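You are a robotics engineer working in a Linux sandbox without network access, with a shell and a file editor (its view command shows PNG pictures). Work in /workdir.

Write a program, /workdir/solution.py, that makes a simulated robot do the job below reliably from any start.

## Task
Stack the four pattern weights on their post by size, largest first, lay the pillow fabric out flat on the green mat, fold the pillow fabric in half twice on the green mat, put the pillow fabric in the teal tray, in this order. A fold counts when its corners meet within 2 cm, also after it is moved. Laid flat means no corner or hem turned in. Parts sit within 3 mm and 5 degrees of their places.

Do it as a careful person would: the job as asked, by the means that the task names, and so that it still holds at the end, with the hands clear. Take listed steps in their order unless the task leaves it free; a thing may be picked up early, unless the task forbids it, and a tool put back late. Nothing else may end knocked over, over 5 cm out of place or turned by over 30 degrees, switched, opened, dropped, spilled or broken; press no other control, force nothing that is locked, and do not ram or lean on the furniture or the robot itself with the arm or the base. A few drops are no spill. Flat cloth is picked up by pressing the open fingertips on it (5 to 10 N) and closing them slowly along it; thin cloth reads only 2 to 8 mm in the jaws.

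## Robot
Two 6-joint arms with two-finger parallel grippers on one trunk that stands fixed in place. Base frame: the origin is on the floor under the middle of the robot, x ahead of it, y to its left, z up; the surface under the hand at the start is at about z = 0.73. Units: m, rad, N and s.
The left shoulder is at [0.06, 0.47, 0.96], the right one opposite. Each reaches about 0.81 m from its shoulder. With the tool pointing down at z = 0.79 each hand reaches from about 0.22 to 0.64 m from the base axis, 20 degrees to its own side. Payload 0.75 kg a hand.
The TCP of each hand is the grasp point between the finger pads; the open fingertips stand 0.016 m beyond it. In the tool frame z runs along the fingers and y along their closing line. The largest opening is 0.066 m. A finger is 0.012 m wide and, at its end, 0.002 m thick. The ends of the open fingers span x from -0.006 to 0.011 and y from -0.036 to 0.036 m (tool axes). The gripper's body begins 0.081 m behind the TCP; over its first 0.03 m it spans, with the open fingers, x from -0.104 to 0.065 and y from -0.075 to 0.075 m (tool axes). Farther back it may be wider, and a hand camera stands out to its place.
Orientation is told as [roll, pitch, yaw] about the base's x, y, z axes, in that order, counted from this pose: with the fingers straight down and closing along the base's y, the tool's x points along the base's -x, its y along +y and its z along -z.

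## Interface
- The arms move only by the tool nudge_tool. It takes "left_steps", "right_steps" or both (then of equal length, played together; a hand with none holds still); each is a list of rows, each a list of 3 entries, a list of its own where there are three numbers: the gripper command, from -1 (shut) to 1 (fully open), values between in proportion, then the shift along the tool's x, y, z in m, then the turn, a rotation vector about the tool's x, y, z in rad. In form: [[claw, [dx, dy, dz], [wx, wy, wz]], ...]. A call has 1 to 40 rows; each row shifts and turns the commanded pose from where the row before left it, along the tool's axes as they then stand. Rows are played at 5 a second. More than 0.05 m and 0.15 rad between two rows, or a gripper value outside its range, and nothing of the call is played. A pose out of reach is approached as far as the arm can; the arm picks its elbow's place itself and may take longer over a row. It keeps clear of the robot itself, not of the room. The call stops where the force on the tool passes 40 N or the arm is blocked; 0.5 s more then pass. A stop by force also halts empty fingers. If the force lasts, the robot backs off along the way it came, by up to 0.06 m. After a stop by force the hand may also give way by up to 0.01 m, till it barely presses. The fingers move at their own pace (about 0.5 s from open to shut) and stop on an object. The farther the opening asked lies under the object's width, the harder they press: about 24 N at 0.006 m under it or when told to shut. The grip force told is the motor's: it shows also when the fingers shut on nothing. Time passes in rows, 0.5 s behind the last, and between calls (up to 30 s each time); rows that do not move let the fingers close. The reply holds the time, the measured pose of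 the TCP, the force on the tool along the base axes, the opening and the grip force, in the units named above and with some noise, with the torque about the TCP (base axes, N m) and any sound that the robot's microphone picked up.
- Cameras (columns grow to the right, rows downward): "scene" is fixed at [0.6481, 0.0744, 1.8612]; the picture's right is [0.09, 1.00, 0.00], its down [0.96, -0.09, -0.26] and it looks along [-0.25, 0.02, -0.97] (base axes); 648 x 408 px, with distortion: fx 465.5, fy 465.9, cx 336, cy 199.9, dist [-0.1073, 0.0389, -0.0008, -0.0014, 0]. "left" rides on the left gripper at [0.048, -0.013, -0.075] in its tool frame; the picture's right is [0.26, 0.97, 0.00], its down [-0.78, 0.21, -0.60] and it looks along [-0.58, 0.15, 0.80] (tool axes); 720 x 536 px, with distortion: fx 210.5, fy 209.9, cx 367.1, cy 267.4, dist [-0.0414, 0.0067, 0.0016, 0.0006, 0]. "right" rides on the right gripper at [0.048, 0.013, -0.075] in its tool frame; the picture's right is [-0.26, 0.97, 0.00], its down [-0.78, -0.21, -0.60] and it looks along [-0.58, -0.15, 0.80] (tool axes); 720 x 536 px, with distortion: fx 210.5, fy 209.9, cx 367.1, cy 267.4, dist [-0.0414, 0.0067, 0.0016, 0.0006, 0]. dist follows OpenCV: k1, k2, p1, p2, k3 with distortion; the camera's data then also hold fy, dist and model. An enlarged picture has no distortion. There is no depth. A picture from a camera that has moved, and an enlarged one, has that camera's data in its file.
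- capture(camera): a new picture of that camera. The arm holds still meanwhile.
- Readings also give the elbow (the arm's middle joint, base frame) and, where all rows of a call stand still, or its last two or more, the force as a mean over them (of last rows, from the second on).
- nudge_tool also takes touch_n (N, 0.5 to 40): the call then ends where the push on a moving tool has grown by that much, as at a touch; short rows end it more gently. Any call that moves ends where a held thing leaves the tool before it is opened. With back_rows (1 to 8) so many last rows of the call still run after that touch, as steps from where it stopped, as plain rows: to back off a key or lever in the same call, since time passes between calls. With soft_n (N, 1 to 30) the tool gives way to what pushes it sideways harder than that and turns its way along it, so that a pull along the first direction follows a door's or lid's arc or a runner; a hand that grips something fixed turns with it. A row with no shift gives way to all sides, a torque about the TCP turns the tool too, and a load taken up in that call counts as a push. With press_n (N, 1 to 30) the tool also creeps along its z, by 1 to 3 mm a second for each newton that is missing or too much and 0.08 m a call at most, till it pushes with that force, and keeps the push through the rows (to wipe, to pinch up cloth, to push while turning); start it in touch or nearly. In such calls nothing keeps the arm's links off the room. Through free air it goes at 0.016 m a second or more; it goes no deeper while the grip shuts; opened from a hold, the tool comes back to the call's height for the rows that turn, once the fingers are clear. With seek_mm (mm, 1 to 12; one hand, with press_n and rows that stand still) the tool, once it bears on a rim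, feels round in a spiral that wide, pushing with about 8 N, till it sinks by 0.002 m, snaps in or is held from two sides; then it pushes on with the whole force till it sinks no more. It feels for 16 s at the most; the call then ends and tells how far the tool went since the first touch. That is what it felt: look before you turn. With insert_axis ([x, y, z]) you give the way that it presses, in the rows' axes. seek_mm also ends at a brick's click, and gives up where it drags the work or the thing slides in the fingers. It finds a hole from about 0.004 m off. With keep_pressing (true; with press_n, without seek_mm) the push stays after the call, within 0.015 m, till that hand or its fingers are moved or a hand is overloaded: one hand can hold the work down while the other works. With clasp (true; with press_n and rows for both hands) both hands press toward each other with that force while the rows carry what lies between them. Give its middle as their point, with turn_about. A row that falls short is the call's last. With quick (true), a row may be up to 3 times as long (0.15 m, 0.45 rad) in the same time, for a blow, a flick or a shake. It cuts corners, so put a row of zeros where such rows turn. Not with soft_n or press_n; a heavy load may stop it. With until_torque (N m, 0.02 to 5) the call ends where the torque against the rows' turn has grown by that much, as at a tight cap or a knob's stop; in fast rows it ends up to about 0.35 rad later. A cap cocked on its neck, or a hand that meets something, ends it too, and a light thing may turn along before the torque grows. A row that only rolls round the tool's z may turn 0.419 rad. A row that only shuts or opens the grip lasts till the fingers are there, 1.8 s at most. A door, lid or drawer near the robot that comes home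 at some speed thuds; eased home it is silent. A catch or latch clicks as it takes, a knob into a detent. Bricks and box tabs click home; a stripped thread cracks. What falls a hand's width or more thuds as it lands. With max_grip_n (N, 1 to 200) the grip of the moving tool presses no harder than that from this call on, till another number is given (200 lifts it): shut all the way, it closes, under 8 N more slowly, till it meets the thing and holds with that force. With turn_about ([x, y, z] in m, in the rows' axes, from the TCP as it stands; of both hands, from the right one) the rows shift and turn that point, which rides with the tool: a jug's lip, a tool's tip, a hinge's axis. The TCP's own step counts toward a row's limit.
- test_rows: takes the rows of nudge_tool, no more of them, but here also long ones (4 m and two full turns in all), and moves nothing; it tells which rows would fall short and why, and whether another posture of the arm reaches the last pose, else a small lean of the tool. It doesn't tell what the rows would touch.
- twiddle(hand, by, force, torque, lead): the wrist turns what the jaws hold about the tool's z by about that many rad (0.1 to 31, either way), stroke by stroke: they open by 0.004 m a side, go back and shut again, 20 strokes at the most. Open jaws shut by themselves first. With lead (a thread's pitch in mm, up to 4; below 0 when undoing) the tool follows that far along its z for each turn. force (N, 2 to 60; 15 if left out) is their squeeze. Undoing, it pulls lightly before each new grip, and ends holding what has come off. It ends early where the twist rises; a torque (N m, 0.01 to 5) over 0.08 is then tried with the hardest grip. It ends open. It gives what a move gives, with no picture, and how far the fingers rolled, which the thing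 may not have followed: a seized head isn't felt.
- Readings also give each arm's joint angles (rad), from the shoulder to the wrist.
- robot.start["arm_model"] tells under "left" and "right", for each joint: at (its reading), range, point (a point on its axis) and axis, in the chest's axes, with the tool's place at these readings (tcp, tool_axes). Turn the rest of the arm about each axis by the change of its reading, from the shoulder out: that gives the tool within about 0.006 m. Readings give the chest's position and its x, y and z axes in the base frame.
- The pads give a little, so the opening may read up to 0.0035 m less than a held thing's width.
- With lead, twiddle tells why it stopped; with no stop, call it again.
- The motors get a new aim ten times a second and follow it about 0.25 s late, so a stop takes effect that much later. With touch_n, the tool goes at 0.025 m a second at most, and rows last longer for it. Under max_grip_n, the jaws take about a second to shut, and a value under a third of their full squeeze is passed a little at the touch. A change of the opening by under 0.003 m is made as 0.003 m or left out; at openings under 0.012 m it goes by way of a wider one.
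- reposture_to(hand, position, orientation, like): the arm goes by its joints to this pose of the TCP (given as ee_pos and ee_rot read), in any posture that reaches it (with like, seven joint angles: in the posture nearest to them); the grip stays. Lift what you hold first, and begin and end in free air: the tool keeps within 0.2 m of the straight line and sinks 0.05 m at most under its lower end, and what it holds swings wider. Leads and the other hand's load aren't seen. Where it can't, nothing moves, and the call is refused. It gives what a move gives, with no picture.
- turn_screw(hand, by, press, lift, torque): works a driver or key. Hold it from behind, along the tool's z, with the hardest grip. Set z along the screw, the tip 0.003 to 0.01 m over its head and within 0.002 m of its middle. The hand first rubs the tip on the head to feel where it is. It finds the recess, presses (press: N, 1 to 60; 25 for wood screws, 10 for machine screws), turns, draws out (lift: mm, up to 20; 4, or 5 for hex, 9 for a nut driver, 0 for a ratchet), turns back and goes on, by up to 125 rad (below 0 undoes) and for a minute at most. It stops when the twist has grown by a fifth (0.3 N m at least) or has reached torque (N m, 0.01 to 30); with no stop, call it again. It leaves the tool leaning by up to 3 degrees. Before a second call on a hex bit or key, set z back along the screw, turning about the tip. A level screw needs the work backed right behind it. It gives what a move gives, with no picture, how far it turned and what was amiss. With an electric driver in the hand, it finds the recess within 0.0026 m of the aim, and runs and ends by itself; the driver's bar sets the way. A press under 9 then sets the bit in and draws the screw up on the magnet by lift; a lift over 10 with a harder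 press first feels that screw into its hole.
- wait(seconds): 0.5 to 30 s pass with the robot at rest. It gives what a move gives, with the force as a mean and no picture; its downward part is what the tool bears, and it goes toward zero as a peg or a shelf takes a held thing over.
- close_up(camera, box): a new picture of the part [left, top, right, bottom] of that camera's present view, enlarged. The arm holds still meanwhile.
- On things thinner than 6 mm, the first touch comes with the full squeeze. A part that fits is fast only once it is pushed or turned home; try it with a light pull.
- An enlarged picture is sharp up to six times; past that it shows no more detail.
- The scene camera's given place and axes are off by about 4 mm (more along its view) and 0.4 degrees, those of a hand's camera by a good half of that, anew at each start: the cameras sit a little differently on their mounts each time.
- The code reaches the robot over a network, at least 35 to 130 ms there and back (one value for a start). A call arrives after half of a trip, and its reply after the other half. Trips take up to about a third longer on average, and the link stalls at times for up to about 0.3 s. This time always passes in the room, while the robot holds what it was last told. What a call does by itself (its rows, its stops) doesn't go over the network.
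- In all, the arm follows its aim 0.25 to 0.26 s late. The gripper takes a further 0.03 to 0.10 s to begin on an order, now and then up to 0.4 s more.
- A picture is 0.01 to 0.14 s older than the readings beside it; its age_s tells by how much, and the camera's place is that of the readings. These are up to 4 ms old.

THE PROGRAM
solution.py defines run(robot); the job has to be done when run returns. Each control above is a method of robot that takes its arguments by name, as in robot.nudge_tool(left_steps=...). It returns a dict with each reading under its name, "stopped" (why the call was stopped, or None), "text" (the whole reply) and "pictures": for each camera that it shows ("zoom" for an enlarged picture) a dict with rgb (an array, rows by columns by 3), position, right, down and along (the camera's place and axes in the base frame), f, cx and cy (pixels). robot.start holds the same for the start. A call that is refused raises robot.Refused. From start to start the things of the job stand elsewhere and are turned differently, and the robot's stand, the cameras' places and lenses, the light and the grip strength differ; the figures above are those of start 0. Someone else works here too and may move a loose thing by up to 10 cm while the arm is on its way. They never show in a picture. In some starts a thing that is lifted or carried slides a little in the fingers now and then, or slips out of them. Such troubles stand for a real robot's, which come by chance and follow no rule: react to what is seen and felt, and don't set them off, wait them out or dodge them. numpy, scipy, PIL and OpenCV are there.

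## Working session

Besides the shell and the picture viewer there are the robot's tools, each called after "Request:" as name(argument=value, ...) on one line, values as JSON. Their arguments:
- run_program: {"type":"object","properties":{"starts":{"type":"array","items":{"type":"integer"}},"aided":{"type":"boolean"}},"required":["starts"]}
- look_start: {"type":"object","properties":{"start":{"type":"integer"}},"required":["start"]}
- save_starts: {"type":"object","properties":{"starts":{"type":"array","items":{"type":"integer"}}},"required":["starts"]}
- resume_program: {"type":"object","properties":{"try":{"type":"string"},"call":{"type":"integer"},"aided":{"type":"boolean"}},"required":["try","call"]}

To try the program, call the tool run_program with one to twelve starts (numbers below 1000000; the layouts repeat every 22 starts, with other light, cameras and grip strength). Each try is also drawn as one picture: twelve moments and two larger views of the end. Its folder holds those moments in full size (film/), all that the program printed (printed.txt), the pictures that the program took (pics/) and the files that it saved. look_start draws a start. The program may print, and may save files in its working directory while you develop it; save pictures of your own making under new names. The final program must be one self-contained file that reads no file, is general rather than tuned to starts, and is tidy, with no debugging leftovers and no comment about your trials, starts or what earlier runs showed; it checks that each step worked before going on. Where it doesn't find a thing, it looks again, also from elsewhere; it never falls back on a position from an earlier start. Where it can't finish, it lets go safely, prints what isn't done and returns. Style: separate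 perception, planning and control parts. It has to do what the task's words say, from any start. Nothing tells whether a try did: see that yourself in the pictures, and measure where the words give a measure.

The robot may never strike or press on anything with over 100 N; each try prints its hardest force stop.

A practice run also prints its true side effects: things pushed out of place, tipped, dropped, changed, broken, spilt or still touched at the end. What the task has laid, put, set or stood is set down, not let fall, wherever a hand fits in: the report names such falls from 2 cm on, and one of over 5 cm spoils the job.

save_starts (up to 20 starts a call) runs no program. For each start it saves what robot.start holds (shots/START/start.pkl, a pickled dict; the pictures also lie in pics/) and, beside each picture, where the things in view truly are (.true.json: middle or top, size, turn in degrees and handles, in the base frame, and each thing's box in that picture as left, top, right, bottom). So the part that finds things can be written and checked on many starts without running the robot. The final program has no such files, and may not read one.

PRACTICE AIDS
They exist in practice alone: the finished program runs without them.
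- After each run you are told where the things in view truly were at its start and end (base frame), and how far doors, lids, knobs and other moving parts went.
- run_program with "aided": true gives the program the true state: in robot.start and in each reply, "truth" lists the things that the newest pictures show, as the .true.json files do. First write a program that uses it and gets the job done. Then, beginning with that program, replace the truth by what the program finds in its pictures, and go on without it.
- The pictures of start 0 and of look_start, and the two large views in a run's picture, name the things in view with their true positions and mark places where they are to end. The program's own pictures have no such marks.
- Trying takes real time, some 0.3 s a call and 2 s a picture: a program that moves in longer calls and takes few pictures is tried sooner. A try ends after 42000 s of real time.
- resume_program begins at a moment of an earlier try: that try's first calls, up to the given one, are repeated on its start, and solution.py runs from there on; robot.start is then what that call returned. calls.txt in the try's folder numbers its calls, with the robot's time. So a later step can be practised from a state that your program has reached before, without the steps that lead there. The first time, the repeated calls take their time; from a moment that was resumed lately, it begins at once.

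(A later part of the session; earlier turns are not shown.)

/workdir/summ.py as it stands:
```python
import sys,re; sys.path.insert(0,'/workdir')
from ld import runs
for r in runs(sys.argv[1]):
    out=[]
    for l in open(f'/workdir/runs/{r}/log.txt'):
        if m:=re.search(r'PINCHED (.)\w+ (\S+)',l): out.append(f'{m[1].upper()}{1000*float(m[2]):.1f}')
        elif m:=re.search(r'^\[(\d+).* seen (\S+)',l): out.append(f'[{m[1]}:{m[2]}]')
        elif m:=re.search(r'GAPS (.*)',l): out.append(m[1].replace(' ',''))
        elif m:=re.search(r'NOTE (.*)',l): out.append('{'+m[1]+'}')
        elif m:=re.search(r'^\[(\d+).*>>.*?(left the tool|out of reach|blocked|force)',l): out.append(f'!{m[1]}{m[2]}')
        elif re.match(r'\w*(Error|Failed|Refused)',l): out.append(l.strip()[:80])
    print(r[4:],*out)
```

```bash
cd /workdir && cat src/00_head* src/75_fabric* src/80_fold*
```

```text
"""Stack the pattern weights on their post, then spread, fold and put away the pillow fabric.

Parts, in order: geometry, perception (pictures to places), planning (places to
hand poses), control (hand poses to robot calls) and the job that ties them up.

All places are told in the base frame as pinned to the cutting mat: its inch grid
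is the target against which the scene camera and both arms are calibrated.
"""
import re
from collections import namedtuple
from itertools import product

import cv2
import numpy as np
from scipy import ndimage
from scipy.optimize import least_squares
from scipy.spatial.transform import Rotation

HANDS = ("left", "right")
SIDE = {"left": 1.0, "right": -1.0}
TABLE_Z = 0.73
GRID_PITCH = 0.0254
MAT_SIZE = np.array([0.42, 0.52])
FULL_OPENING = 0.066
FINGERTIP = np.array([0.003, 0.0, 0.0155])  # from the TCP, in tool axes
FABRIC_SIZE = np.array([0.31, 0.435])
WEIGHT_DIAMETERS = (0.058, 0.050, 0.042, 0.034)
WEIGHT_THICKNESS = 0.014
WEIGHT_HOLE = 0.011
WEIGHT_UNDER_TIPS = 0.0025  # how far a held weight stands out below the fingertips
POST_BASE_DIAMETER = 0.09
POST_BASE_HEIGHT = 0.012
POST_HEIGHT = 0.084
TRAVEL_HEIGHT = 0.125
PINCH_PUSH = 9.0
FABRIC_GRIP = 0.002  # the opening that holds the fabric without creasing it for good
SCOOP_RUN_UP = 0.008  # how far outside a hem the outer finger is set down
SCOOP_TILT = 0.05
TOOL_DOWN = np.diag([-1.0, 1.0, -1.0])
UP = np.array([0.0, 0.0, 1.0])


class StepFailed(Exception):
    """A step of the job cannot be completed."""


class Mishap(Exception):
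    """The fabric has not gone as meant, and has to be taken up afresh."""


# ======================================================================== geometry

Pose = namedtuple("Pose", "point axes")


def turn(vector):
    """Rotation matrix of a rotation vector."""
    return cv2.Rodrigues(np.asarray(vector, float))[0]


def turn_vector(matrix):
    return Rotation.from_matrix(matrix).as_rotvec()


def length(vectors):
    return np.linalg.norm(vectors, axis=-1)


def unit(vectors):
    return np.asarray(vectors) / np.maximum(length(vectors), 1e-9)[..., None]


def bearing(vector):
    return float(np.arctan2(vector[1], vector[0]))


def wrapped(angle):
    return (angle + np.pi) % (2 * np.pi) - np.pi


def heading(angle):
    return np.stack([np.cos(angle), np.sin(angle)], -1)


def leftward(vector):
    """A plane vector turned by a quarter turn."""
    return np.array([-vector[1], vector[0]])


def above(places, height=0.0):
    """Points at a height over the table."""
    places = np.asarray(places, float)[..., :2]
    return np.concatenate([places, np.full_like(places[..., :1], TABLE_Z + height)], -1)


def blend(first, second, share):
    swing = turn_vector(first.axes.T @ second.axes)
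    return Pose(first.point + share * (second.point - first.point), first.axes @ turn(share * swing))


class Rectangle(namedtuple("Rectangle", "middle size yaw")):
    """A rectangle on the table; its first axis is the one nearer to the base's x."""

    @classmethod
    def around(cls, places):
        middle, size, degrees = cv2.minAreaRect(np.float32(places[:, :2] * 1000))
        quarters = round(degrees / 90)
        size = size[::-1] if quarters % 2 else size
        return cls(np.array(middle) / 1000, np.array(size) / 1000, np.radians(degrees - 90 * quarters))

    @property
    def axes(self):
        return np.array([heading(self.yaw), leftward(heading(self.yaw))]).T

    @property
    def corners(self):
        return self.place(np.array([[-1, -1], [1, -1], [1, 1], [-1, 1]]) * self.size / 2)

    def grown(self, margin):
        return self._replace(size=self.size + 2 * margin)

    def place(self, local):
        return self.middle + np.asarray(local) @ self.axes.T

    def local(self, places):
        return (np.asarray(places)[..., :2] - self.middle) @ self.axes

    def depth(self, places):
        """How far places lie inside the outline; negative outside."""
        return (self.size / 2 - np.abs(self.local(places))).min(-1)


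def look_at_fabric(rig, table):
    """The fabric's silhouette, from an enlarged picture of wherever it lies."""
    for _ in range(3):
        extent = fabric_extent(rig.scene_view())
        if extent is not None:
            top = TopView(rig.scene_view(above(extent.grown(0.05).corners)), extent.middle,
                          length(extent.size) / 2 + 0.05, 0.001, table.floor_at(extent.middle) + 0.003)
            for patch in fabric_patches(top):
                fab(); log('   seen', round(top.area(patch), 4), Silhouette(top, patch).box)  #dev
                return Silhouette(top, patch)
    raise Mishap("the fabric is not to be seen")


def take_tip(rig, table, hand, tip, bite, later):
    """Pinch a tip of the fabric after a close look at it.

    Tells the way that the hand has to face for the tip's middle line to run in a later direction."""
    arm, swing = rig.arms[hand], wrapped(bearing(later) - bearing(tip.inward))
    pose, cost = plan_bite(arm, table, tip, bite, swing)
    if cost > 10:
        raise Mishap("a tip of the fabric is out of reach")
    travel(rig, {hand: pose}, bite.opening)
    if not table.vessel_at(tip.place):
        closer, cost = plan_bite(arm, table, tip_near(rig.hand_view(hand), tip) or tip, bite, swing)
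        pose = closer if cost < 10 else pose
    pinch(rig, hand, pose)
    return heading(bearing(facing_of(pose)) + swing)


def span_of(rig):
    return float(length(rig.goal("left").point - rig.goal("right").point))


def draw_out(rig, spot, hand):
    """Hang the fabric from one hand, then trail it across the mat from the other hand's side."""
    arm, start = rig.arms[hand], rig.goal(hand)
    first = arm.within(np.array([spot.middle[0] - 0.04, -0.15 * SIDE[hand]]), 0.7)
    aside = np.array([0.0, SIDE[hand]])
    rig.move({hand: [reaching(arm, above(start.point, 0.15), facing_of(start)),
                     reaching(arm, above(arm.within(start.point, 0.58), 0.56)),
                     reaching(arm, above(first, 0.55))]}, speed=0.24, rest=2)
    rig.move({hand: [reaching(arm, above(first + way * aside, height))
                     for way, height in ((0.0, 0.51), (0.12, 0.43), (0.38, 0.11))]})


def set_down(rig, table, spot, hands):
    """Lower what the hands hold onto the mat, let go and get out of the way."""
    places = {hand: spot.place(np.clip(spot.local(rig.goal(hand).point), -spot.size / 2.3, spot.size / 2.3))
              for hand in hands}
    rig.move(plan_carry(rig.arms, table, {hand: facing_of(rig.goal(hand)) for hand in hands},
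                        [{hand: np.r_[places[hand], max(rig.goal(hand).point[2], TABLE_Z + 0.015)] for hand in hands},
                         {hand: above(places[hand], 0.015) for hand in hands}]))
    let_go(rig, hands, 0.05)
    park(rig, hands)


def take_diagonal(rig, table, spot, hand, tip):
    """From a heap, get two opposite corners into the hands: what hangs lowest is a corner.

    Tells how each hand faces, and which one took hold last."""
    across = spot.axes[:, 1]
    facings = {hand: take_tip(rig, table, hand, tip, HEAP_BITE, tip.inward)}
    for _ in range(3):
        draw_out(rig, spot, hand)
        facings[hand], held = facing_of(rig.goal(hand)), rig.goal(hand).point[:2]
        other, = set(HANDS) - {hand}
        seen = look_at_fabric(rig, table)
        if table.vessel_at(seen.middle) or seen.depth(held) < -0.15:
            raise Mishap("the fabric has slipped from the fingers")
        tip = seen.tip_at(seen.rim[np.argmax(length(seen.rim - held))])
        facings[other] = take_tip(rig, table, other, tip, TIP_BITE, SIDE[hand] * across)
        log('NOTE', f'chord {span_of(rig):.2f}')  #dev
        if span_of(rig) > 0.34:
            return facings, other
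        set_down(rig, table, spot, [hand])
        hand = other
    raise Mishap("the fabric does not hang out to its length")


def unfurl(rig, table, spot, hand, tip):
    """Open a heap out: hung by a diagonal it shows a third corner, and hung by a long hem it opens."""
    ahead, across = spot.axes.T
    facings, keeper = take_diagonal(rig, table, spot, hand, tip)
    mover, = set(HANDS) - {keeper}
    span = min(span_of(rig) + 0.02, 0.39)
    carry(rig, table, facings, [held_across(spot, 0.0, span - 0.03, 0.16), held_across(spot, 0.0, span, 0.36)])
    log('NOTE', held_corners(rig))  #dev
    carry(rig, table, facings, [held_across(spot, short - 0.11, span, height) for short, height in landing(0.26, 0.035)])
    let_go(rig, [mover], 0.04)
    park(rig, [mover])
    corner = trailing_corner(look_at_fabric(rig, table), ahead, rig.goal(keeper).point[:2])
    facings[mover] = take_tip(rig, table, mover, corner, TIP_BITE, -ahead - SIDE[mover] * across)
    facings[keeper] = heading(bearing(facings[keeper]) - SIDE[keeper] * np.pi / 4)
    chord = span_of(rig)
    log('NOTE', f'chord {chord:.2f}')  #dev
    span = 0.35 if chord > 0.28 else 0.24
    # The new corner rises first, so that a flap lying across the held hem falls off it.
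    rising = held_across(spot, 0.0, 0.17, 0.1)
    rising[mover] += np.sqrt(max(min(chord, 0.36) ** 2 - 0.17 ** 2, 0.0)) * UP
    carry(rig, table, facings, [rising, held_across(spot, 0.0, span, 0.38)])
    log('NOTE', held_corners(rig))  #dev
    carry(rig, table, facings, [held_across(spot, 0.13 - short, span, height) for short, height in landing(0.295, 0.015)])
    let_go(rig, HANDS, 0.056)


def scoop_near_hem(rig, table, seen, inset=0.04, bite=0.028):
    """Take the near hem by both its ends; tells the poses of the grips."""
    right, _, _, left = (corner.place for corner in seen.corners())
    along = unit(left - right)
    grips = {}
    for hand, corner in (("right", right), ("left", left)):
        grips[hand] = scoop(rig, table, hand, seen.nearest(corner - SIDE[hand] * inset * along), -leftward(along), bite)
    return grips


def lay_afresh(rig, table, spot, seen):
    """Hang the opened fabric up by its near hem and lay it down again.

    If that hem is not in order, the fabric is turned over, so that the hem will hang free the next time."""
    ahead, across = spot.axes.T
    corners = dict(zip(("right", "left"), seen.corners()[::3]))
    way = -1 if all(map(seen.is_sharp, corners.values())) and seen.sides()[3] > FABRIC_SIZE[1] - 0.03 else 1
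    log('NOTE', 'relay', way, SCOOPED)  #dev
    if SCOOPED:
        grips = scoop_near_hem(rig, table, seen)
        facings = {hand: heading(bearing(facing_of(grip)) + spot.yaw - bearing(-leftward(grips['left'].point - grips['right'].point))) for hand, grip in grips.items()}
        span = span_of(rig) - 0.004
        drop, end, low = 0.285, 0.127, 0.012
    else:
        facings = {}
        for hand, corner in corners.items():
            bite = Bite(0.032, 0.048, -SIDE[hand] * 0.015, SIDE[hand] * np.pi / 4)
            facings[hand] = take_tip(rig, table, hand, corner, bite, ahead - SIDE[hand] * across)
            if hand == 'right':
                rig.move({hand: Pose(rig.goal(hand).point + [0, 0.03, 0], rig.goal(hand).axes)})
        span = min(span_of(rig) + 0.03, 0.355)
        drop, end, low = 0.3, 0.14, 0.006
    carry(rig, table, facings, [{hand: above(rig.goal(hand).point, 0.12) for hand in HANDS}, held_across(spot, 0.0, span - 0.005, 0.36)])
    log('NOTE', held_corners(rig), round(span, 3))  #dev
    carry(rig, table, facings, [held_across(spot, way * (end - short), span, height) for short, height in landing(drop, low)])
    where(rig)  #dev
    if SCOOPED:
        brush_off(rig, HANDS, way * 0.03 * ahead)
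    else:
        unpinch(rig, HANDS)


def spread_out(rig, table, tried):
    """Get the fabric to lie flat on the mat, from whatever state it is in; tells its silhouette."""
    for _ in range(8):
        park(rig)
        seen = look_at_fabric(rig, table)
        gaps(); log('NOTE', ''.join('S' if seen.is_sharp(c) else 'b' for c in seen.corners()), round(1000 * seen.deepest_dent()), round(1000 * table.mat.depth(seen.rim).min()))  #dev
        if seen.is_flat() and table.mat.depth(seen.rim).min() > -0.003:
            return seen
        if seen.area > 0.09 and seen.sides()[3] > 0.33:
            lay_afresh(rig, table, plan_spot(table), seen)
        else:
            survey(rig, table)
            hand, tip = plan_heap_grip(rig.arms, table, seen, tried)
            tried.append(tip.place)
            unfurl(rig, table, plan_spot(table), hand, tip)
    raise Mishap("the fabric does not lie flat")


def sight_corner(rig, hand, near, outward):
    """Find a corner of the part that lies on the mat, while a hand holds the rest up."""
    for look in (lambda: rig.hand_view(hand), rig.scene_view):
        place = corner_near(look(), near, outward)
        log('corner', near, place, None if place is None or not Spy.truth else (1000 * min(TC() - place, key=length)).round())  #dev
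        if place is not None:
            return place
    raise Mishap("a corner is not where it should be")


def lay_over(rig, table, facings, ends, way, reach):
    """Bring a raised hem down on the layer below, and leave it there."""
    carry(rig, table, facings, [{hand: above(end - short * way, height) for hand, end in ends.items()}
                                for short, height in ((0.47 * reach, 0.62 * reach), (0.015, 0.034), (0.0, 0.015))], 0.12)
    where(rig); cg(); [rig.hand_view(h) for h in ends]  #dev
    brush_off(rig, list(ends), 0.03 * way)


def fold_lengthwise(rig, table, seen):
    """Lay the near hem on the far one. The fabric is first drawn toward the robot, into easy reach."""
    bite = 0.028
    reach = FABRIC_SIZE[0] / 2 - bite
    ahead, across = seen.box.axes.T
    grips = scoop_near_hem(rig, table, seen, bite=bite)
    facings = {hand: facing_of(grip) for hand, grip in grips.items()}
    insets = {hand: (grips[hand].point[:2] - corner.place) @ across for hand, corner in zip(("right", "left"), seen.corners()[::3])}
    crease = {hand: grip.point[:2] - ahead * (table.mat.local(grip.point)[0] + MAT_SIZE[0] / 2 - 0.042)
              for hand, grip in grips.items()}
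    carry(rig, table, facings, [{hand: above(crease[hand], reach + extra) for hand in HANDS} for extra in (0.055, 0.015)],
          0.15, rest=1)
    ends = {}
    for hand in HANDS:
        near = crease[hand] + FABRIC_SIZE[0] / 2 * ahead - insets[hand] * across
        ends[hand] = sight_corner(rig, hand, near, ahead + SIDE[hand] * across) + insets[hand] * across - bite * ahead
    KEEP['before'] = TC()  #dev
    lay_over(rig, table, facings, ends, ahead, reach)


def fold_across(rig, table, seen, inset=0.05):
    """Lay one end of the folded strip on the other; tells the direction from the new crease to the open edge."""
    bite = 0.034
    reach = FABRIC_SIZE[1] / 2 - bite
    ahead, across = seen.box.axes.T
    corners = dict(zip(("right", "left"), seen.corners()[1:3]))
    hems = {hand: seen.nearest(corners[hand].place - inset * ahead) for hand in HANDS}
    hand = min(HANDS, key=lambda option: plan_scoop(rig.arms[option], table, hems[option], -SIDE[option] * across, bite)[1] + (option != PREFER))
    way = -SIDE[hand] * across
    grip = scoop(rig, table, hand, hems[hand], way, bite)
    facings, inset = {hand: facing_of(grip)}, (corners[hand].place - grip.point[:2]) @ ahead
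    crease = grip.point[:2] - way * np.clip(0.173 - SIDE[hand] * grip.point[1], -0.1, 0.03)
    carry(rig, table, facings, [{hand: above(crease, reach + extra)} for extra in (0.055, 0.015)], 0.15, rest=1)
    near = crease + FABRIC_SIZE[1] / 2 * way + inset * ahead
    corner = sight_corner(rig, hand, near, way + ahead)
    other = sight_corner(rig, hand, near - FABRIC_SIZE[0] / 2 * ahead, way - ahead)
    KEEP['before'] = TC()  #dev
    swing = bearing(corner - other) - bearing(ahead)
    way, facings = heading(bearing(way) + swing), {hand: heading(bearing(facings[hand]) + swing)}
    log('NOTE', hand, f'inset {inset:.3f} swing {swing:.2f}')  #dev
    lay_over(rig, table, facings, {hand: corner + inset * unit(other - corner) - bite * way}, way, reach)
    return way


def put_in_tray(rig, table, seen, open_side, inset=0.06):
    """Carry the packet by its open edge, so that no layer hangs loose, and lay it in the tray."""
    bite = 0.036
    ahead, across = seen.box.axes.T
    side = np.sign(open_side @ across)
    corner = seen.tip_toward(ahead + side * across).place
    grip = scoop(rig, table, "left", seen.nearest(corner - inset * ahead), -side * across, bite)
    tray = table.vessels["teal tray"].outline
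    way = side * tray.axes[:, 1]
    end = tray.place(((grip.point[:2] - seen.middle) @ ahead, side * 0.08))
    drop = FABRIC_SIZE[1] / 2 - bite
    carry(rig, table, {"left": facing_of(grip)}, [{"left": above(grip.point[:2] - 0.06 * side * across, drop + 0.09)}], 0.15)
    cg(); rig.hand_view('left')  #dev
    facings = {"left": heading(bearing(facing_of(grip)) + tray.yaw - seen.box.yaw)}
    carry(rig, table, facings, [{"left": above(end - (drop + 0.005) * way, drop + 0.09)}], 0.15, rest=3)
    carry(rig, table, facings, [{"left": above(end - short * way, height)} for short, height in (
        (drop + 0.005, drop + 0.015), (0.75 * drop, 0.82 * drop), (0.02, 0.042), (0.0, 0.02))], 0.1)
    cg(); rig.hand_view('left'); where(rig, 'left')  #dev
    brush_off(rig, ["left"], 0.015 * way)
```

```bash
cd /workdir && python3 summ.py '024*'
```

```text
start0 [40:0.0308] [173,174,203,173,251,260] {SSSS 17 -262} L2.2 !49left the tool [54:0.0233] R2.7 {chord 0.18} [69:0.0332] L3.9 {chord 0.28} [87:0.0209] R3.4 {chord 0.19} {MISHAP the fabric does not hang out to its length} [105:0.0336] [242,61,88,114,190,133] {bbbb 20 30} L2.2 [119:0.0271] R9.2 {chord 0.24} [137:0.0437] L3.2 {chord 0.34} {l0:60 r2:9} [152:0.0633] R2.5 {chord 0.29} {l0:35 r1:24} [167:0.0599] [389,261,276,224,464,173] {SbSS 44 33} R2.6 [179:0.0309] L3.0 {chord 0.28} [194:0.028] R2.3 {chord 0.30} [211:0.0354] L3.4 {chord 0.30} {MISHAP the fabric does not hang out to its length} [230:0.0317] [197,69,93,170,255,27] {SSSS 7 -35} L3.5 [242:0.0282] R3.2 {chord 0.25} [257:0.0312] L2.2 {chord 0.26} !270left the tool [275:0.0346] R3.4 {chord 0.26} {MISHAP the fabric does not hang out to its length} [293:0.0468] [312,182,166,82,180,333] {Sbbb 3 43} !299left the tool R2.0 [307:0.0443] !314left the tool L2.1 {chord 0.27}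 [325:0.0369] R5.9 {chord 0.28} !339left the tool [344:0.0281] L2.9 {chord 0.21} {MISHAP the fabric does not hang out to its length} [362:0.0231] [59,84,134,153,46,207] {Sbbb 10 -52} R2.2 [374:0.0356] L3.9 {chord 0.26} [389:0.0325] R3.4 {chord 0.26} [405:0.0311] L5.3 {chord 0.25} {MISHAP the fabric does not hang out to its length}
start1 [40:0.0375] [173,173,202,172,250,259] {SSSb 18 -272} L3.4 [51:0.015] !59left the tool R2.0 {chord 0.19} !63out of reach [71:0.0533] L2.7 {chord 0.37} {l3:439 r3:16} !83out of reach [88:0.0503] {MISHAP a tip of the fabric is out of reach} !89out of reach !91out of reach [95:0.0503] [304,269,137,123,249,296] {SSbS 14 -82} !97out of reach !99out of reach R2.0 [110:0.0503] {MISHAP a tip of the fabric is out of reach} [117:0.0503] [304,269,137,123,249,296] {SbbS 20 -82} R1.7 [132:0.0503] {MISHAP a tip of the fabric is out of reach} [139:0.0503] [304,269,137,123,249,296] {SSbS 13 -82} R2.0 [154:0.0503] {MISHAP a tip of the fabric is out of reach} [161:0.0503] [304,269,137,123,249,296] {SbbS 20 -82} R1.7 [176:0.0503] {MISHAP a tip of the fabric is out of reach} [183:0.0504] [304,269,137,123,249,296] {SbbS 13 -82} R1.7 [198:0.0504] {MISHAP a tip of the fabric is out of reach} [205:0.0503] [304,269,137,123,249,296] {SbbS 13 -82} !212out of reach R1.7 [220:0.0504] {MISHAP a tip of the fabric is out of reach} [227:0.0503] [304,269,137,123,249,296] {SbbS 12 -82} R1.7 [242:0.0503] {MISHAP a tip of the fabric is out of reach} [249:0.0504] [304,269,137,123,249,296] {SSbS 13 -82} R1.4 [264:0.0503] {MISHAP a tip of the fabric is out of reach} [271:0.0503] [304,269,137,123,249,296] {SSbS 14 -82} R2.0 [286:0.0504] {MISHAP a tip of the fabric is out of reach} [293:0.0504] [304,269,137,123,249,296] {SbbS 13 -82} R2.0 [308:0.0504] {MISHAP a tip of the fabric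 is out of reach} [315:0.0504] [304,269,137,123,249,296] {SSbS 13 -82} R2.4 [330:0.0504] {MISHAP a tip of the fabric is out of reach} [337:0.0503] [304,269,137,123,249,296] {SSbS 13 -82} R3.1 [352:0.0503] {MISHAP a tip of the fabric is out of reach} [359:0.0504] [304,269,137,123,249,296] {SSbS 13 -82} R2.4 [374:0.0503] {MISHAP a tip of the fabric is out of reach} [381:0.0504] [304,269,137,123,249,296] {SSbS 13 -82} R2.0 [396:0.0503] {MISHAP a tip of the fabric is out of reach} [403:0.0503] [304,269,137,123,249,296] {SSbS 19 -82} R2.0 [418:0.0503] {MISHAP a tip of the fabric is out of reach}
start2 [40:0.0354] [173,173,201,173,250,259] {SSSS 15 -234} L2.7 [53:0.031] {MISHAP the fabric has slipped from the fingers} [60:0.0226] [37,39,101,123,57,95] {bbbS 6 -23} L3.4 [72:0.0266] {MISHAP the fabric has slipped from the fingers} [79:0.0214] [55,105,78,111,104,140] {bSSb 6 -29} L3.4 [91:0.0185] {MISHAP the fabric has slipped from the fingers} [98:0.0231] [164,134,61,52,77,136] {bSbb 15 -35} L3.4 [112:0.0194] {MISHAP the fabric has slipped from the fingers} [119:0.0188] [48,56,31,61,85,30] {bSbb 18 -50} L8.2 [131:0.0324] R3.4 {chord 0.25} [149:0.0217] L4.8 {chord 0.24} [167:0.0371] R5.1 {chord 0.26} {MISHAP the fabric does not hang out to its length} [188:0.0267] [63,93,207,132,128,133] {bbSb 4 26} L2.0 [200:0.0276] R4.4 {chord 0.27} [217:0.0179] L2.0 {chord 0.16} !233left the tool [236:0.0466] !241left the tool R2.0 {chord 0.30} {MISHAP the fabric does not hang out to its length} [257:0.0346] [50,121,297,190,153,207] {bSSb 14 22} R2.4 [270:0.0364] L3.4 {chord 0.27} [288:0.0496] R2.0 {chord 0.28} [304:0.0364] L3.7 {chord 0.27} {MISHAP the fabric does not hang out to its length} [325:0.0429] [192,145,206,133,100,215] {bSbb 18 -7} !331left the tool !332left the tool R2.0 [340:0.0209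] {MISHAP a tip of the fabric is out of reach} [347:0.0355] [147,41,140,101,153,161] {bbSb 27 -42} R2.0 [359:0.0416] L2.4 {chord 0.24} [376:0.0381] R4.4 {chord 0.23} [391:0.0346] L4.4 {chord 0.28} {MISHAP the fabric does not hang out to its length}
start3 [40:0.0334] [173,173,203,172,251,259] {bSSS 17 -271} L3.0 [51:0.0358] R2.7 {chord 0.24} [67:0.0359] L3.5 {chord 0.34} {l2:12 r0:42} [81:0.0655] R2.5 {chord 0.31} {l2:12 r3:25} [97:0.0608] [262,205,365,295,455,200] {Sbbb 35 40} !103left the tool R2.0 [111:0.0295] L3.5 {chord 0.28} [126:0.0484] R3.2 {chord 0.29} [141:0.0283] !146left the tool L2.0 {chord 0.26} {MISHAP the fabric does not hang out to its length} [161:0.0456] [270,191,118,98,103,208] {bSSb 9 -92} L2.0 [173:0.0425] R9.5 {chord 0.32} [188:0.0294] !193left the tool L2.7 {chord 0.26} [205:0.0508] R2.5 {chord 0.25} {MISHAP the fabric does not hang out to its length} [223:0.0523] [252,84,217,46,176,289] {bbbb 0 10} L2.0 [235:0.0385] R2.0 {chord 0.26} [250:0.0258] L2.0 {chord 0.30} [265:0.0373] {MISHAP the fabric has slipped from the fingers} [272:0.0373] [287,119,251,89,330,232] {bSSS 27 -60} L3.5 [285:0.0387] R2.2 {chord 0.23} [303:0.0241] L2.5 {chord 0.24} [319:0.0446] R2.5 {chord 0.30} {MISHAP the fabric does not hang out to its length} [337:0.0424] [304,80,308,100,379,243] {bSbb 34 38} R2.5 [349:0.0202] L2.5 {chord 0.20} [366:0.0383] R3.5 {chord 0.30} [381:0.0208] !390left the tool L2.0 {chord 0.24} !394out of reach {MISHAP the fabric does not hang out to its length}
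start4 [40:0.0369] [173,174,203,173,251,260] {bbSS 25 -272} L3.2 [53:0.0331] {MISHAP a tip of the fabric is out of reach} [60:0.0302] [194,25,221,42,179,236] {SSbb 9 -4} L2.2 !69left the tool [74:0.0357] R2.5 {chord 0.31} [92:0.0328] L2.2 {chord 0.27} [108:0.0526] R2.5 {chord 0.34} {MISHAP the fabric does not hang out to its length} [127:0.0524] [171,114,294,28,282,185] {Sbbb 8 8} R3.2 [141:0.0243] L4.0 {chord 0.24} [158:0.0388] R2.5 {chord 0.27} [176:0.0335] L2.2 {chord 0.27} {MISHAP the fabric does not hang out to its length} [195:0.0471] [287,79,253,24,239,296] {bbbS 22 -15} !203left the tool L2.2 [210:0.0381] R3.2 {chord 0.27} [227:0.0278] L3.6 {chord 0.27} [243:0.0364] R2.5 {chord 0.27} {MISHAP the fabric does not hang out to its length} [261:0.0343] [267,10,190,107,277,181] {bSbb 21 1} L2.5 [274:0.0211] R4.3 {chord 0.15} [289:0.0256] L9.4 {chord 0.22} [307:0.0319] R4.0 {chord 0.24} {MISHAP the fabric does not hang out to its length} [325:0.0316] [129,114,170,199,33,156] {bSbb 17 0} !333left the tool L1.8 [340:0.0273] R3.6 {chord 0.20} [355:0.048] L2.2 {chord 0.31} [372:0.0361] R2.5 {chord 0.26} {MISHAP the fabric does not hang out to its length}
start5 [40:0.0354] [173,174,202,173,251,260] {SSSS 13 -257} L2.2 !50left the tool !53left the tool [56:0.0324] {MISHAP a tip of the fabric is out of reach} [64:0.0329] [114,29,91,56,123,96] {SSbb 7 -7} L2.2 [77:0.0375] R3.6 {chord 0.22} [94:0.0326] L2.9 {chord 0.28} [109:0.0316] R3.6 {chord 0.25} {MISHAP the fabric does not hang out to its length} [128:0.028] [214,39,199,15,208,204] {bSSS 13 47} L11.5 [142:0.0286] R2.2 {chord 0.17} !150force [158:0.0491] L2.5 {chord 0.34} {l0:77 r2:69} [173:0.0648] R2.5 {chord 0.34} {l3:54 r1:32} [188:0.0905] [421,291,409,84,487,381] {SSbS 12 -22} {relay -1 1} !191force R2.2 {MISHAP a hem is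 out of reach} [202:0.0898] [421,289,412,84,490,380] {SSbS 10 -22} R2.2 [214:0.0327] L3.2 {chord 0.32} [229:0.0322] !236left the tool R2.2 {chord 0.30} [248:0.0441] L3.6 {chord 0.36} {l0:38 r2:14} [263:0.0708] {MISHAP a tip of the fabric is out of reach} [270:0.0742] [333,240,421,284,441,189] {SbSb 7 5} L2.2 [282:0.0404] R4.3 {chord 0.32} [299:0.0405] L4.0 {chord 0.28} [314:0.0454] R2.5 {chord 0.27} {MISHAP the fabric does not hang out to its length} [335:0.0436] [166,122,230,127,275,174] {bSbb 22 19} L2.2 [349:0.0243] R3.6 {chord 0.20} [364:0.0329] !370left the tool L2.2 {chord 0.30} [381:0.0409] !387left the tool R2.2 {chord 0.31} {MISHAP the fabric does not hang out to its length}
start7 [40:0.0357] [174,174,203,173,251,260] {SbSS 15 -188} L2.9 [54:0.0401] R1.7 {chord 0.24} [71:0.0402] L2.5 {chord 0.35} {l2:34 r0:8} [86:0.0657] R1.9 {chord 0.16} {l2:46 r1:26} !95left the tool [103:0.0586] [240,192,73,25,48,263] {SSbb 11 -30} R2.1 [115:0.0519] L2.9 {chord 0.21} [130:0.0323] R3.6 {chord 0.22} !138out of reach [145:0.0361] L1.1 {chord 0.34} {MISHAP the fabric does not hang out to its length} [166:0.0435] [188,176,317,54,357,158] {bbSb 29 9} R4.9 [178:0.025] !179out of reach L2.3 {chord 0.23} !193out of reach !194out of reach [196:0.0322] {MISHAP the fabric has slipped from the fingers} !197out of reach !199out of reach !200out of reach [203:0.0322] [163,136,231,28,257,147] {bSSS 12 -6} R1.9 [215:0.03] !216out of reach L2.3 {chord 0.23} !230out of reach !231out of reach [233:0.0361] {MISHAP the fabric has slipped from the fingers} !234out of reach !236out of reach !237out of reach [240:0.0361] [94,85,194,37,178,113] {bSSS 11 -18} R3.0 [252:0.0283] !253out of reach L1.5 {chord 0.24} !267out of reach !268out of reach [270:0.0324] {MISHAP the fabric has slipped from the fingers}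 !271out of reach !273out of reach !274out of reach [277:0.0324] [222,28,213,70,219,206] {bSbb 17 20} R3.0 [289:0.0247] !290out of reach L0.9 {chord 0.19} !304out of reach !305out of reach [307:0.0301] {MISHAP the fabric has slipped from the fingers} !308out of reach !310out of reach !311out of reach [314:0.0301] [153,153,31,46,65,169] {bbbb 0 -25} R4.6 [326:0.0223] {MISHAP a tip of the fabric is out of reach} [333:0.0328] [12,146,94,200,150,197] {bbbb 8 -42} R2.9 [348:0.0337] L1.1 {chord 0.27} !363out of reach !364out of reach [366:0.0451] {MISHAP the fabric has slipped from the fingers} !367out of reach [374:0.045] [251,138,149,151,161,285] {bbbb 21 -3} !380left the tool R2.1 [388:0.0401] L0.8 {chord 0.27} [403:0.0453] {MISHAP the fabric has slipped from the fingers}
start8 [40:0.036] [173,173,202,173,251,260] {SSbS 19 -180} L3.5 [54:0.0318] R2.3 {chord 0.26} [72:0.0419] L2.8 {chord 0.36} {l2:16 r0:15} [86:0.0644] R2.1 {chord 0.33} {l2:21 r3:22} [102:0.1238] [408,229,399,295,495,463] {SSbb 10 14} {relay 1 0} R2.3 L2.1 {l1:36 r0:21 0.324} [130:0.11] [391,203,429,209,475,441] {SSbS 3 35} {relay -1 0} R8.5 L1.8 {l2:24 r3:22 0.349} [155:0.1316] [427,301,380,307,517,492] {bSSS 0 10} {relay 1 0} R2.3 L2.1 {l2:23 r3:23 0.314} [180:0.1069] [425,185,353,199,451,413] {SbbS 3 -19} {relay -1 0} R2.1 !196left the tool L1.6 {l1:28 r0:22 0.347} [208:0.1343] [428,303,422,311,533,514] {SSSS 8 26} {FLAT} R1.8 !220left the tool L1.6 {[[-13,1,26],[-42,-43,41]]} [234:0.0717] {F1[[16,7,5],[1,18,11]]} {moved [4.0, 14.0]} {slid [16.0, 7.0]} {slid [1.0, 18.0]} [253:0.0725] {rep[[15,7,1],[0,21,7]]} {moved [3.0, 18.0, 21.0, 3.0]} {slid [15.0, 7.0]} {slid [0.0, 21.0]} [274:0.0726] {rep[[16,8,1],[0,20,7]]} {moved [5.0, 20.0, 19.0, 5.0]} [276:0.0727] {flip} R2.3 {right inset 0.043 swing 0.09} {[72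,[-1,20,7],[-16,-51,13],[-5,-42,38]]} !292force [294:0.0255] {F2[37,[-1,20,5],[14,-14,9],[-4,5,19]]} [296:0.0254] !300force L2.3 {[36,[-1,20,5],[14,-13,9],[-4,6,19]]} {[36,[-1,20,5],[14,-13,9],[-4,6,19]]} [314:0.039] {TRAY[37,[-2,20,6],[15,-13,9],[-5,5,20]]} [318:0.039] [15,20,37,29,20,20] {bSSS 2 85} R3.5 [331:0.0243] L3.9 {chord 0.15} [347:0.0146] R3.9 {chord 0.15} !356out of reach [363:0.0243] L1.4 {chord 0.14} !377force {MISHAP the fabric does not hang out to its length} !380out of reach [385:0.0222] [81,72,45,30,37,76] {bbSS 10 -8} R7.6 [397:0.0229] {MISHAP a tip of the fabric is out of reach} [404:0.0299] [26,38,52,53,21,78] {Sbbb 6 -119} R2.1 [416:0.0261] {MISHAP a tip of the fabric is out of reach}
start10 [40:0.0337] [173,174,202,173,250,260] {bSSS 17 -239} L3.6 [53:0.0278] {MISHAP a tip of the fabric is out of reach} [60:0.0259] [76,144,169,21,182,81] {SbbS 12 -21} L2.9 [72:0.0275] R2.0 {chord 0.16} !83force [87:0.0356] L2.5 {chord 0.33} [104:0.0359] R2.1 {chord 0.29} {MISHAP the fabric does not hang out to its length} [122:0.0361] [238,31,227,111,233,227] {bSbb 14 18} L2.0 [136:0.0419] R2.9 {chord 0.27} [151:0.0349] L2.7 {chord 0.26} [166:0.0511] R4.4 {chord 0.31} {MISHAP the fabric does not hang out to its length} [184:0.0407] [258,186,65,18,75,245] {bbbb 11 22} R3.2 [196:0.0314] L2.6 {chord 0.22} [214:0.0523] R3.2 {chord 0.22} [229:0.0254] L8.8 {chord 0.21} !237force {MISHAP the fabric does not hang out to its length} [248:0.0335] [44,211,124,203,181,246] {SSSS 31 -82} R2.2 [263:0.0357] L2.9 {chord 0.24} [279:0.0304] R2.3 {chord 0.25} [297:0.0397] !300force L1.8 {chord 0.37} {l0:23 r2:28} [313:0.0683] R3.0 {chord 0.33} {l0:25 r1:9} [329:0.0596] [365,283,252,267,499,140] {SbbS 18 -9} R2.9 [341:0.0323] L9.0 {chord 0.34} [358:0.0384] R1.8 {chord 0.31} [373:0.0355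] L2.5 {chord 0.26} {MISHAP the fabric does not hang out to its length}
start13 [40:0.0365] [172,174,202,173,250,259] {bbSS 24 -249} L2.5 [51:0.0408] R2.0 {chord 0.27} [68:0.0447] L1.8 {chord 0.31} [86:0.0561] R2.5 {chord 0.31} {MISHAP the fabric does not hang out to its length} [105:0.0518] [26,140,326,239,126,226] {Sbbb 13 -19} R2.0 [118:0.0522] {MISHAP the fabric has slipped from the fingers} [125:0.0522] [26,143,336,250,128,237] {Sbbb 13 -19} L3.9 [139:0.0238] R2.5 {chord 0.15} !148out of reach [155:0.0335] !156out of reach L2.3 {chord 0.33} !170out of reach !171out of reach [173:0.0374] {MISHAP the fabric has slipped from the fingers} !174out of reach !176out of reach !177out of reach [180:0.0374] [370,117,227,77,298,305] {bbbS 2 10} !182out of reach L0.8 !192out of reach !193out of reach [195:0.0374] {MISHAP the fabric has slipped from the fingers} !199out of reach [202:0.0374] [370,117,227,77,298,305] {bbbS 1 10} R2.9 [214:0.0112] !215out of reach L1.0 {chord 0.13} !229out of reach !230out of reach [232:0.0213] {MISHAP the fabric has slipped from the fingers} !233out of reach !235out of reach !236out of reach [239:0.0214] [95,31,119,102,79,110] {bSSb 14 -14} R2.9 [251:0.0141] {MISHAP a tip of the fabric is out of reach} [258:0.0275] [207,156,125,56,87,200] {bbSS 27 8} R2.2 [270:0.0251] !271out of reach L2.5 {chord 0.20} !285out of reach !286out of reach [288:0.0306] {MISHAP the fabric has slipped from the fingers} !289out of reach !291out of reach !292out of reach [295:0.0306] [272,153,133,116,120,262] {bSSS 12 -9} R2.4 [310:0.036] !311out of reach L1.5 {chord 0.28} !325out of reach !326out of reach [328:0.0407] {MISHAP the fabric has slipped from the fingers} !329out of reach !331out of reach !332out of reach [335:0.0407] [248,75,208,90,286,187] {bbbb 42 0} !337out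 of reach L1.1 !347out of reach !348out of reach [350:0.0407] {MISHAP the fabric has slipped from the fingers} !351out of reach !353out of reach !354out of reach [357:0.0407] [248,75,208,90,286,187] {bbSb 42 0} R9.1 [371:0.032] !372out of reach L1.9 {chord 0.27} !386out of reach !387out of reach [389:0.0365] {MISHAP the fabric has slipped from the fingers} !390out of reach !392out of reach !393out of reach [396:0.0365] [200,85,216,142,266,196] {bbbb 42 2} !398out of reach L1.5 !408out of reach !409out of reach [411:0.0365] {MISHAP the fabric has slipped from the fingers} !412out of reach !414out of reach !415out of reach [418:0.0365] [200,85,216,142,266,196] {bbbb 27 2} R1.8 [433:0.0317] !434out of reach L1.1 {chord 0.28} !448out of reach [451:0.0358] {MISHAP the fabric has slipped from the fingers} !452out of reach !455out of reach [458:0.0358] [267,105,97,82,178,185] {bbSS 9 27} L0.9 [473:0.0358] {MISHAP the fabric has slipped from the fingers} !477out of reach
start16 [40:0.0359] [173,174,202,173,251,260] {SSSS 14 -246} L3.2 [54:0.0395] R2.6 {chord 0.25} [71:0.0451] L3.0 {chord 0.28} [87:0.042] R2.7 {chord 0.32} {MISHAP the fabric does not hang out to its length} [107:0.0406] [332,112,117,205,320,142] {bSbb 30 -30} R3.1 [120:0.038] L2.6 {chord 0.28} [137:0.0395] R9.3 {chord 0.25} [153:0.0343] L2.6 {chord 0.29} {MISHAP the fabric does not hang out to its length} [173:0.0394] [354,174,165,67,206,295] {Sbbb 3 -14} L2.0 [187:0.034] R2.7 {chord 0.25} [205:0.0303] L3.4 {chord 0.22} [220:0.0415] R3.1 {chord 0.28} {MISHAP the fabric does not hang out to its length} [240:0.0334] [70,122,289,185,117,244] {SbbS 12 8} R3.3 [252:0.0224] L8.0 {chord 0.22} [268:0.0369] R8.0 {chord 0.22} [284:0.0327] L2.9 {chord 0.23} {MISHAP the fabric does not hang out to its length} [304:0.0391] [216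,90,242,30,267,197] {bbSb 7 -19} R2.1 [317:0.0293] L0.4 {chord 0.21} [333:0.037] {MISHAP the fabric has slipped from the fingers} [340:0.037] [233,60,147,78,192,171] {bSSb 30 -8} R3.0 [352:0.0345] L8.6 {chord 0.34} {l2:14 r0:53} [366:0.0608] R2.0 {chord 0.34} {l2:15 r3:18} [381:0.1287] [418,285,377,286,522,453] {Sbbb 3 12} {relay 1 0} R1.8 L3.1 !398left the tool !399left the tool {l1:18 r0:19 0.335} [410:0.1097] [411,182,406,248,508,408] {bSbb 6 6} {relay 1 0} R2.6 L2.3 {l2:16 r3:19 0.347} [435:0.1232] [425,291,381,216,531,405] {SbbS 1 -43} {relay -1 0} R1.6 L2.0 {l1:20 r0:27 0.342} !452left the tool [463:0.1287] [413,296,410,282,529,475] {SbbS 7 14} {relay -1 0} R2.2 L2.2 {l1:20 r0:20 0.329} [490:0.123] [407,293,407,264,520,464] {SbSS 11 29} {relay -1 0} R2.3 L8.7 {l1:22 r0:23 0.327} [515:0.116] [392,241,396,284,494,451] {SbbS 28 42} {relay 1 0} R2.2 L2.4 {l1:25 r0:15 0.312} [541:0.1042] [350,208,407,189,450,401] {bbbb 4 14} {relay 1 0} R2.7 L1.9 {l2:21 r3:20 0.336} {MISHAP the fabric does not lie flat}
start18 [40:0.0344] [173,173,202,173,251,259] {bbSS 16 -281} L3.0 [52:0.033] R3.3 {chord 0.20} [70:0.0215] L3.0 {chord 0.26} [85:0.0434] R9.2 {chord 0.29} {MISHAP the fabric does not hang out to its length} [104:0.0397] [158,68,292,83,210,236] {bbSb 0 -18} R1.9 [117:0.0294] L3.0 {chord 0.29} [134:0.0354] R2.6 {chord 0.29} [152:0.0292] L2.2 {chord 0.30} {MISHAP the fabric does not hang out to its length} [171:0.042] [128,172,273,148,226,260] {bbbS 18 21} L2.6 [183:0.0378] !190left the tool R1.5 {chord 0.28} [201:0.0271] L2.2 {chord 0.31} [216:0.0428] R1.9 {chord 0.32} {MISHAP the fabric does not hang out to its length} [236:0.0399] [207,125,210,102,295,110] {SSbb 14 25} R2.6 [249:0.0255] L4.4 {chord 0.26} [266:0.0388] R3.0 {chord 0.32} [282:0.0215] L5.9 {chord 0.24} {MISHAP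 the fabric does not hang out to its length} [300:0.0356] [302,64,94,205,238,146] {bSbS 25 8} L8.9 [312:0.0288] R1.9 {chord 0.20} !322out of reach [329:0.0253] L1.1 {chord 0.30} !344out of reach !345out of reach [347:0.0367] {MISHAP the fabric has slipped from the fingers} !348out of reach !350out of reach !351out of reach [354:0.0367] [211,26,91,153,232,79] {bbbS 1 14} !356out of reach L1.1 !366out of reach !367out of reach [369:0.0367] {MISHAP the fabric has slipped from the fingers} !370out of reach !372out of reach !373out of reach [376:0.0367] [211,26,91,153,232,79] {bbbS 0 14} R2.6 [388:0.0214] !389out of reach L1.9 {chord 0.26} !403out of reach !404out of reach [406:0.0363] {MISHAP the fabric has slipped from the fingers} !407out of reach !409out of reach !410out of reach
```

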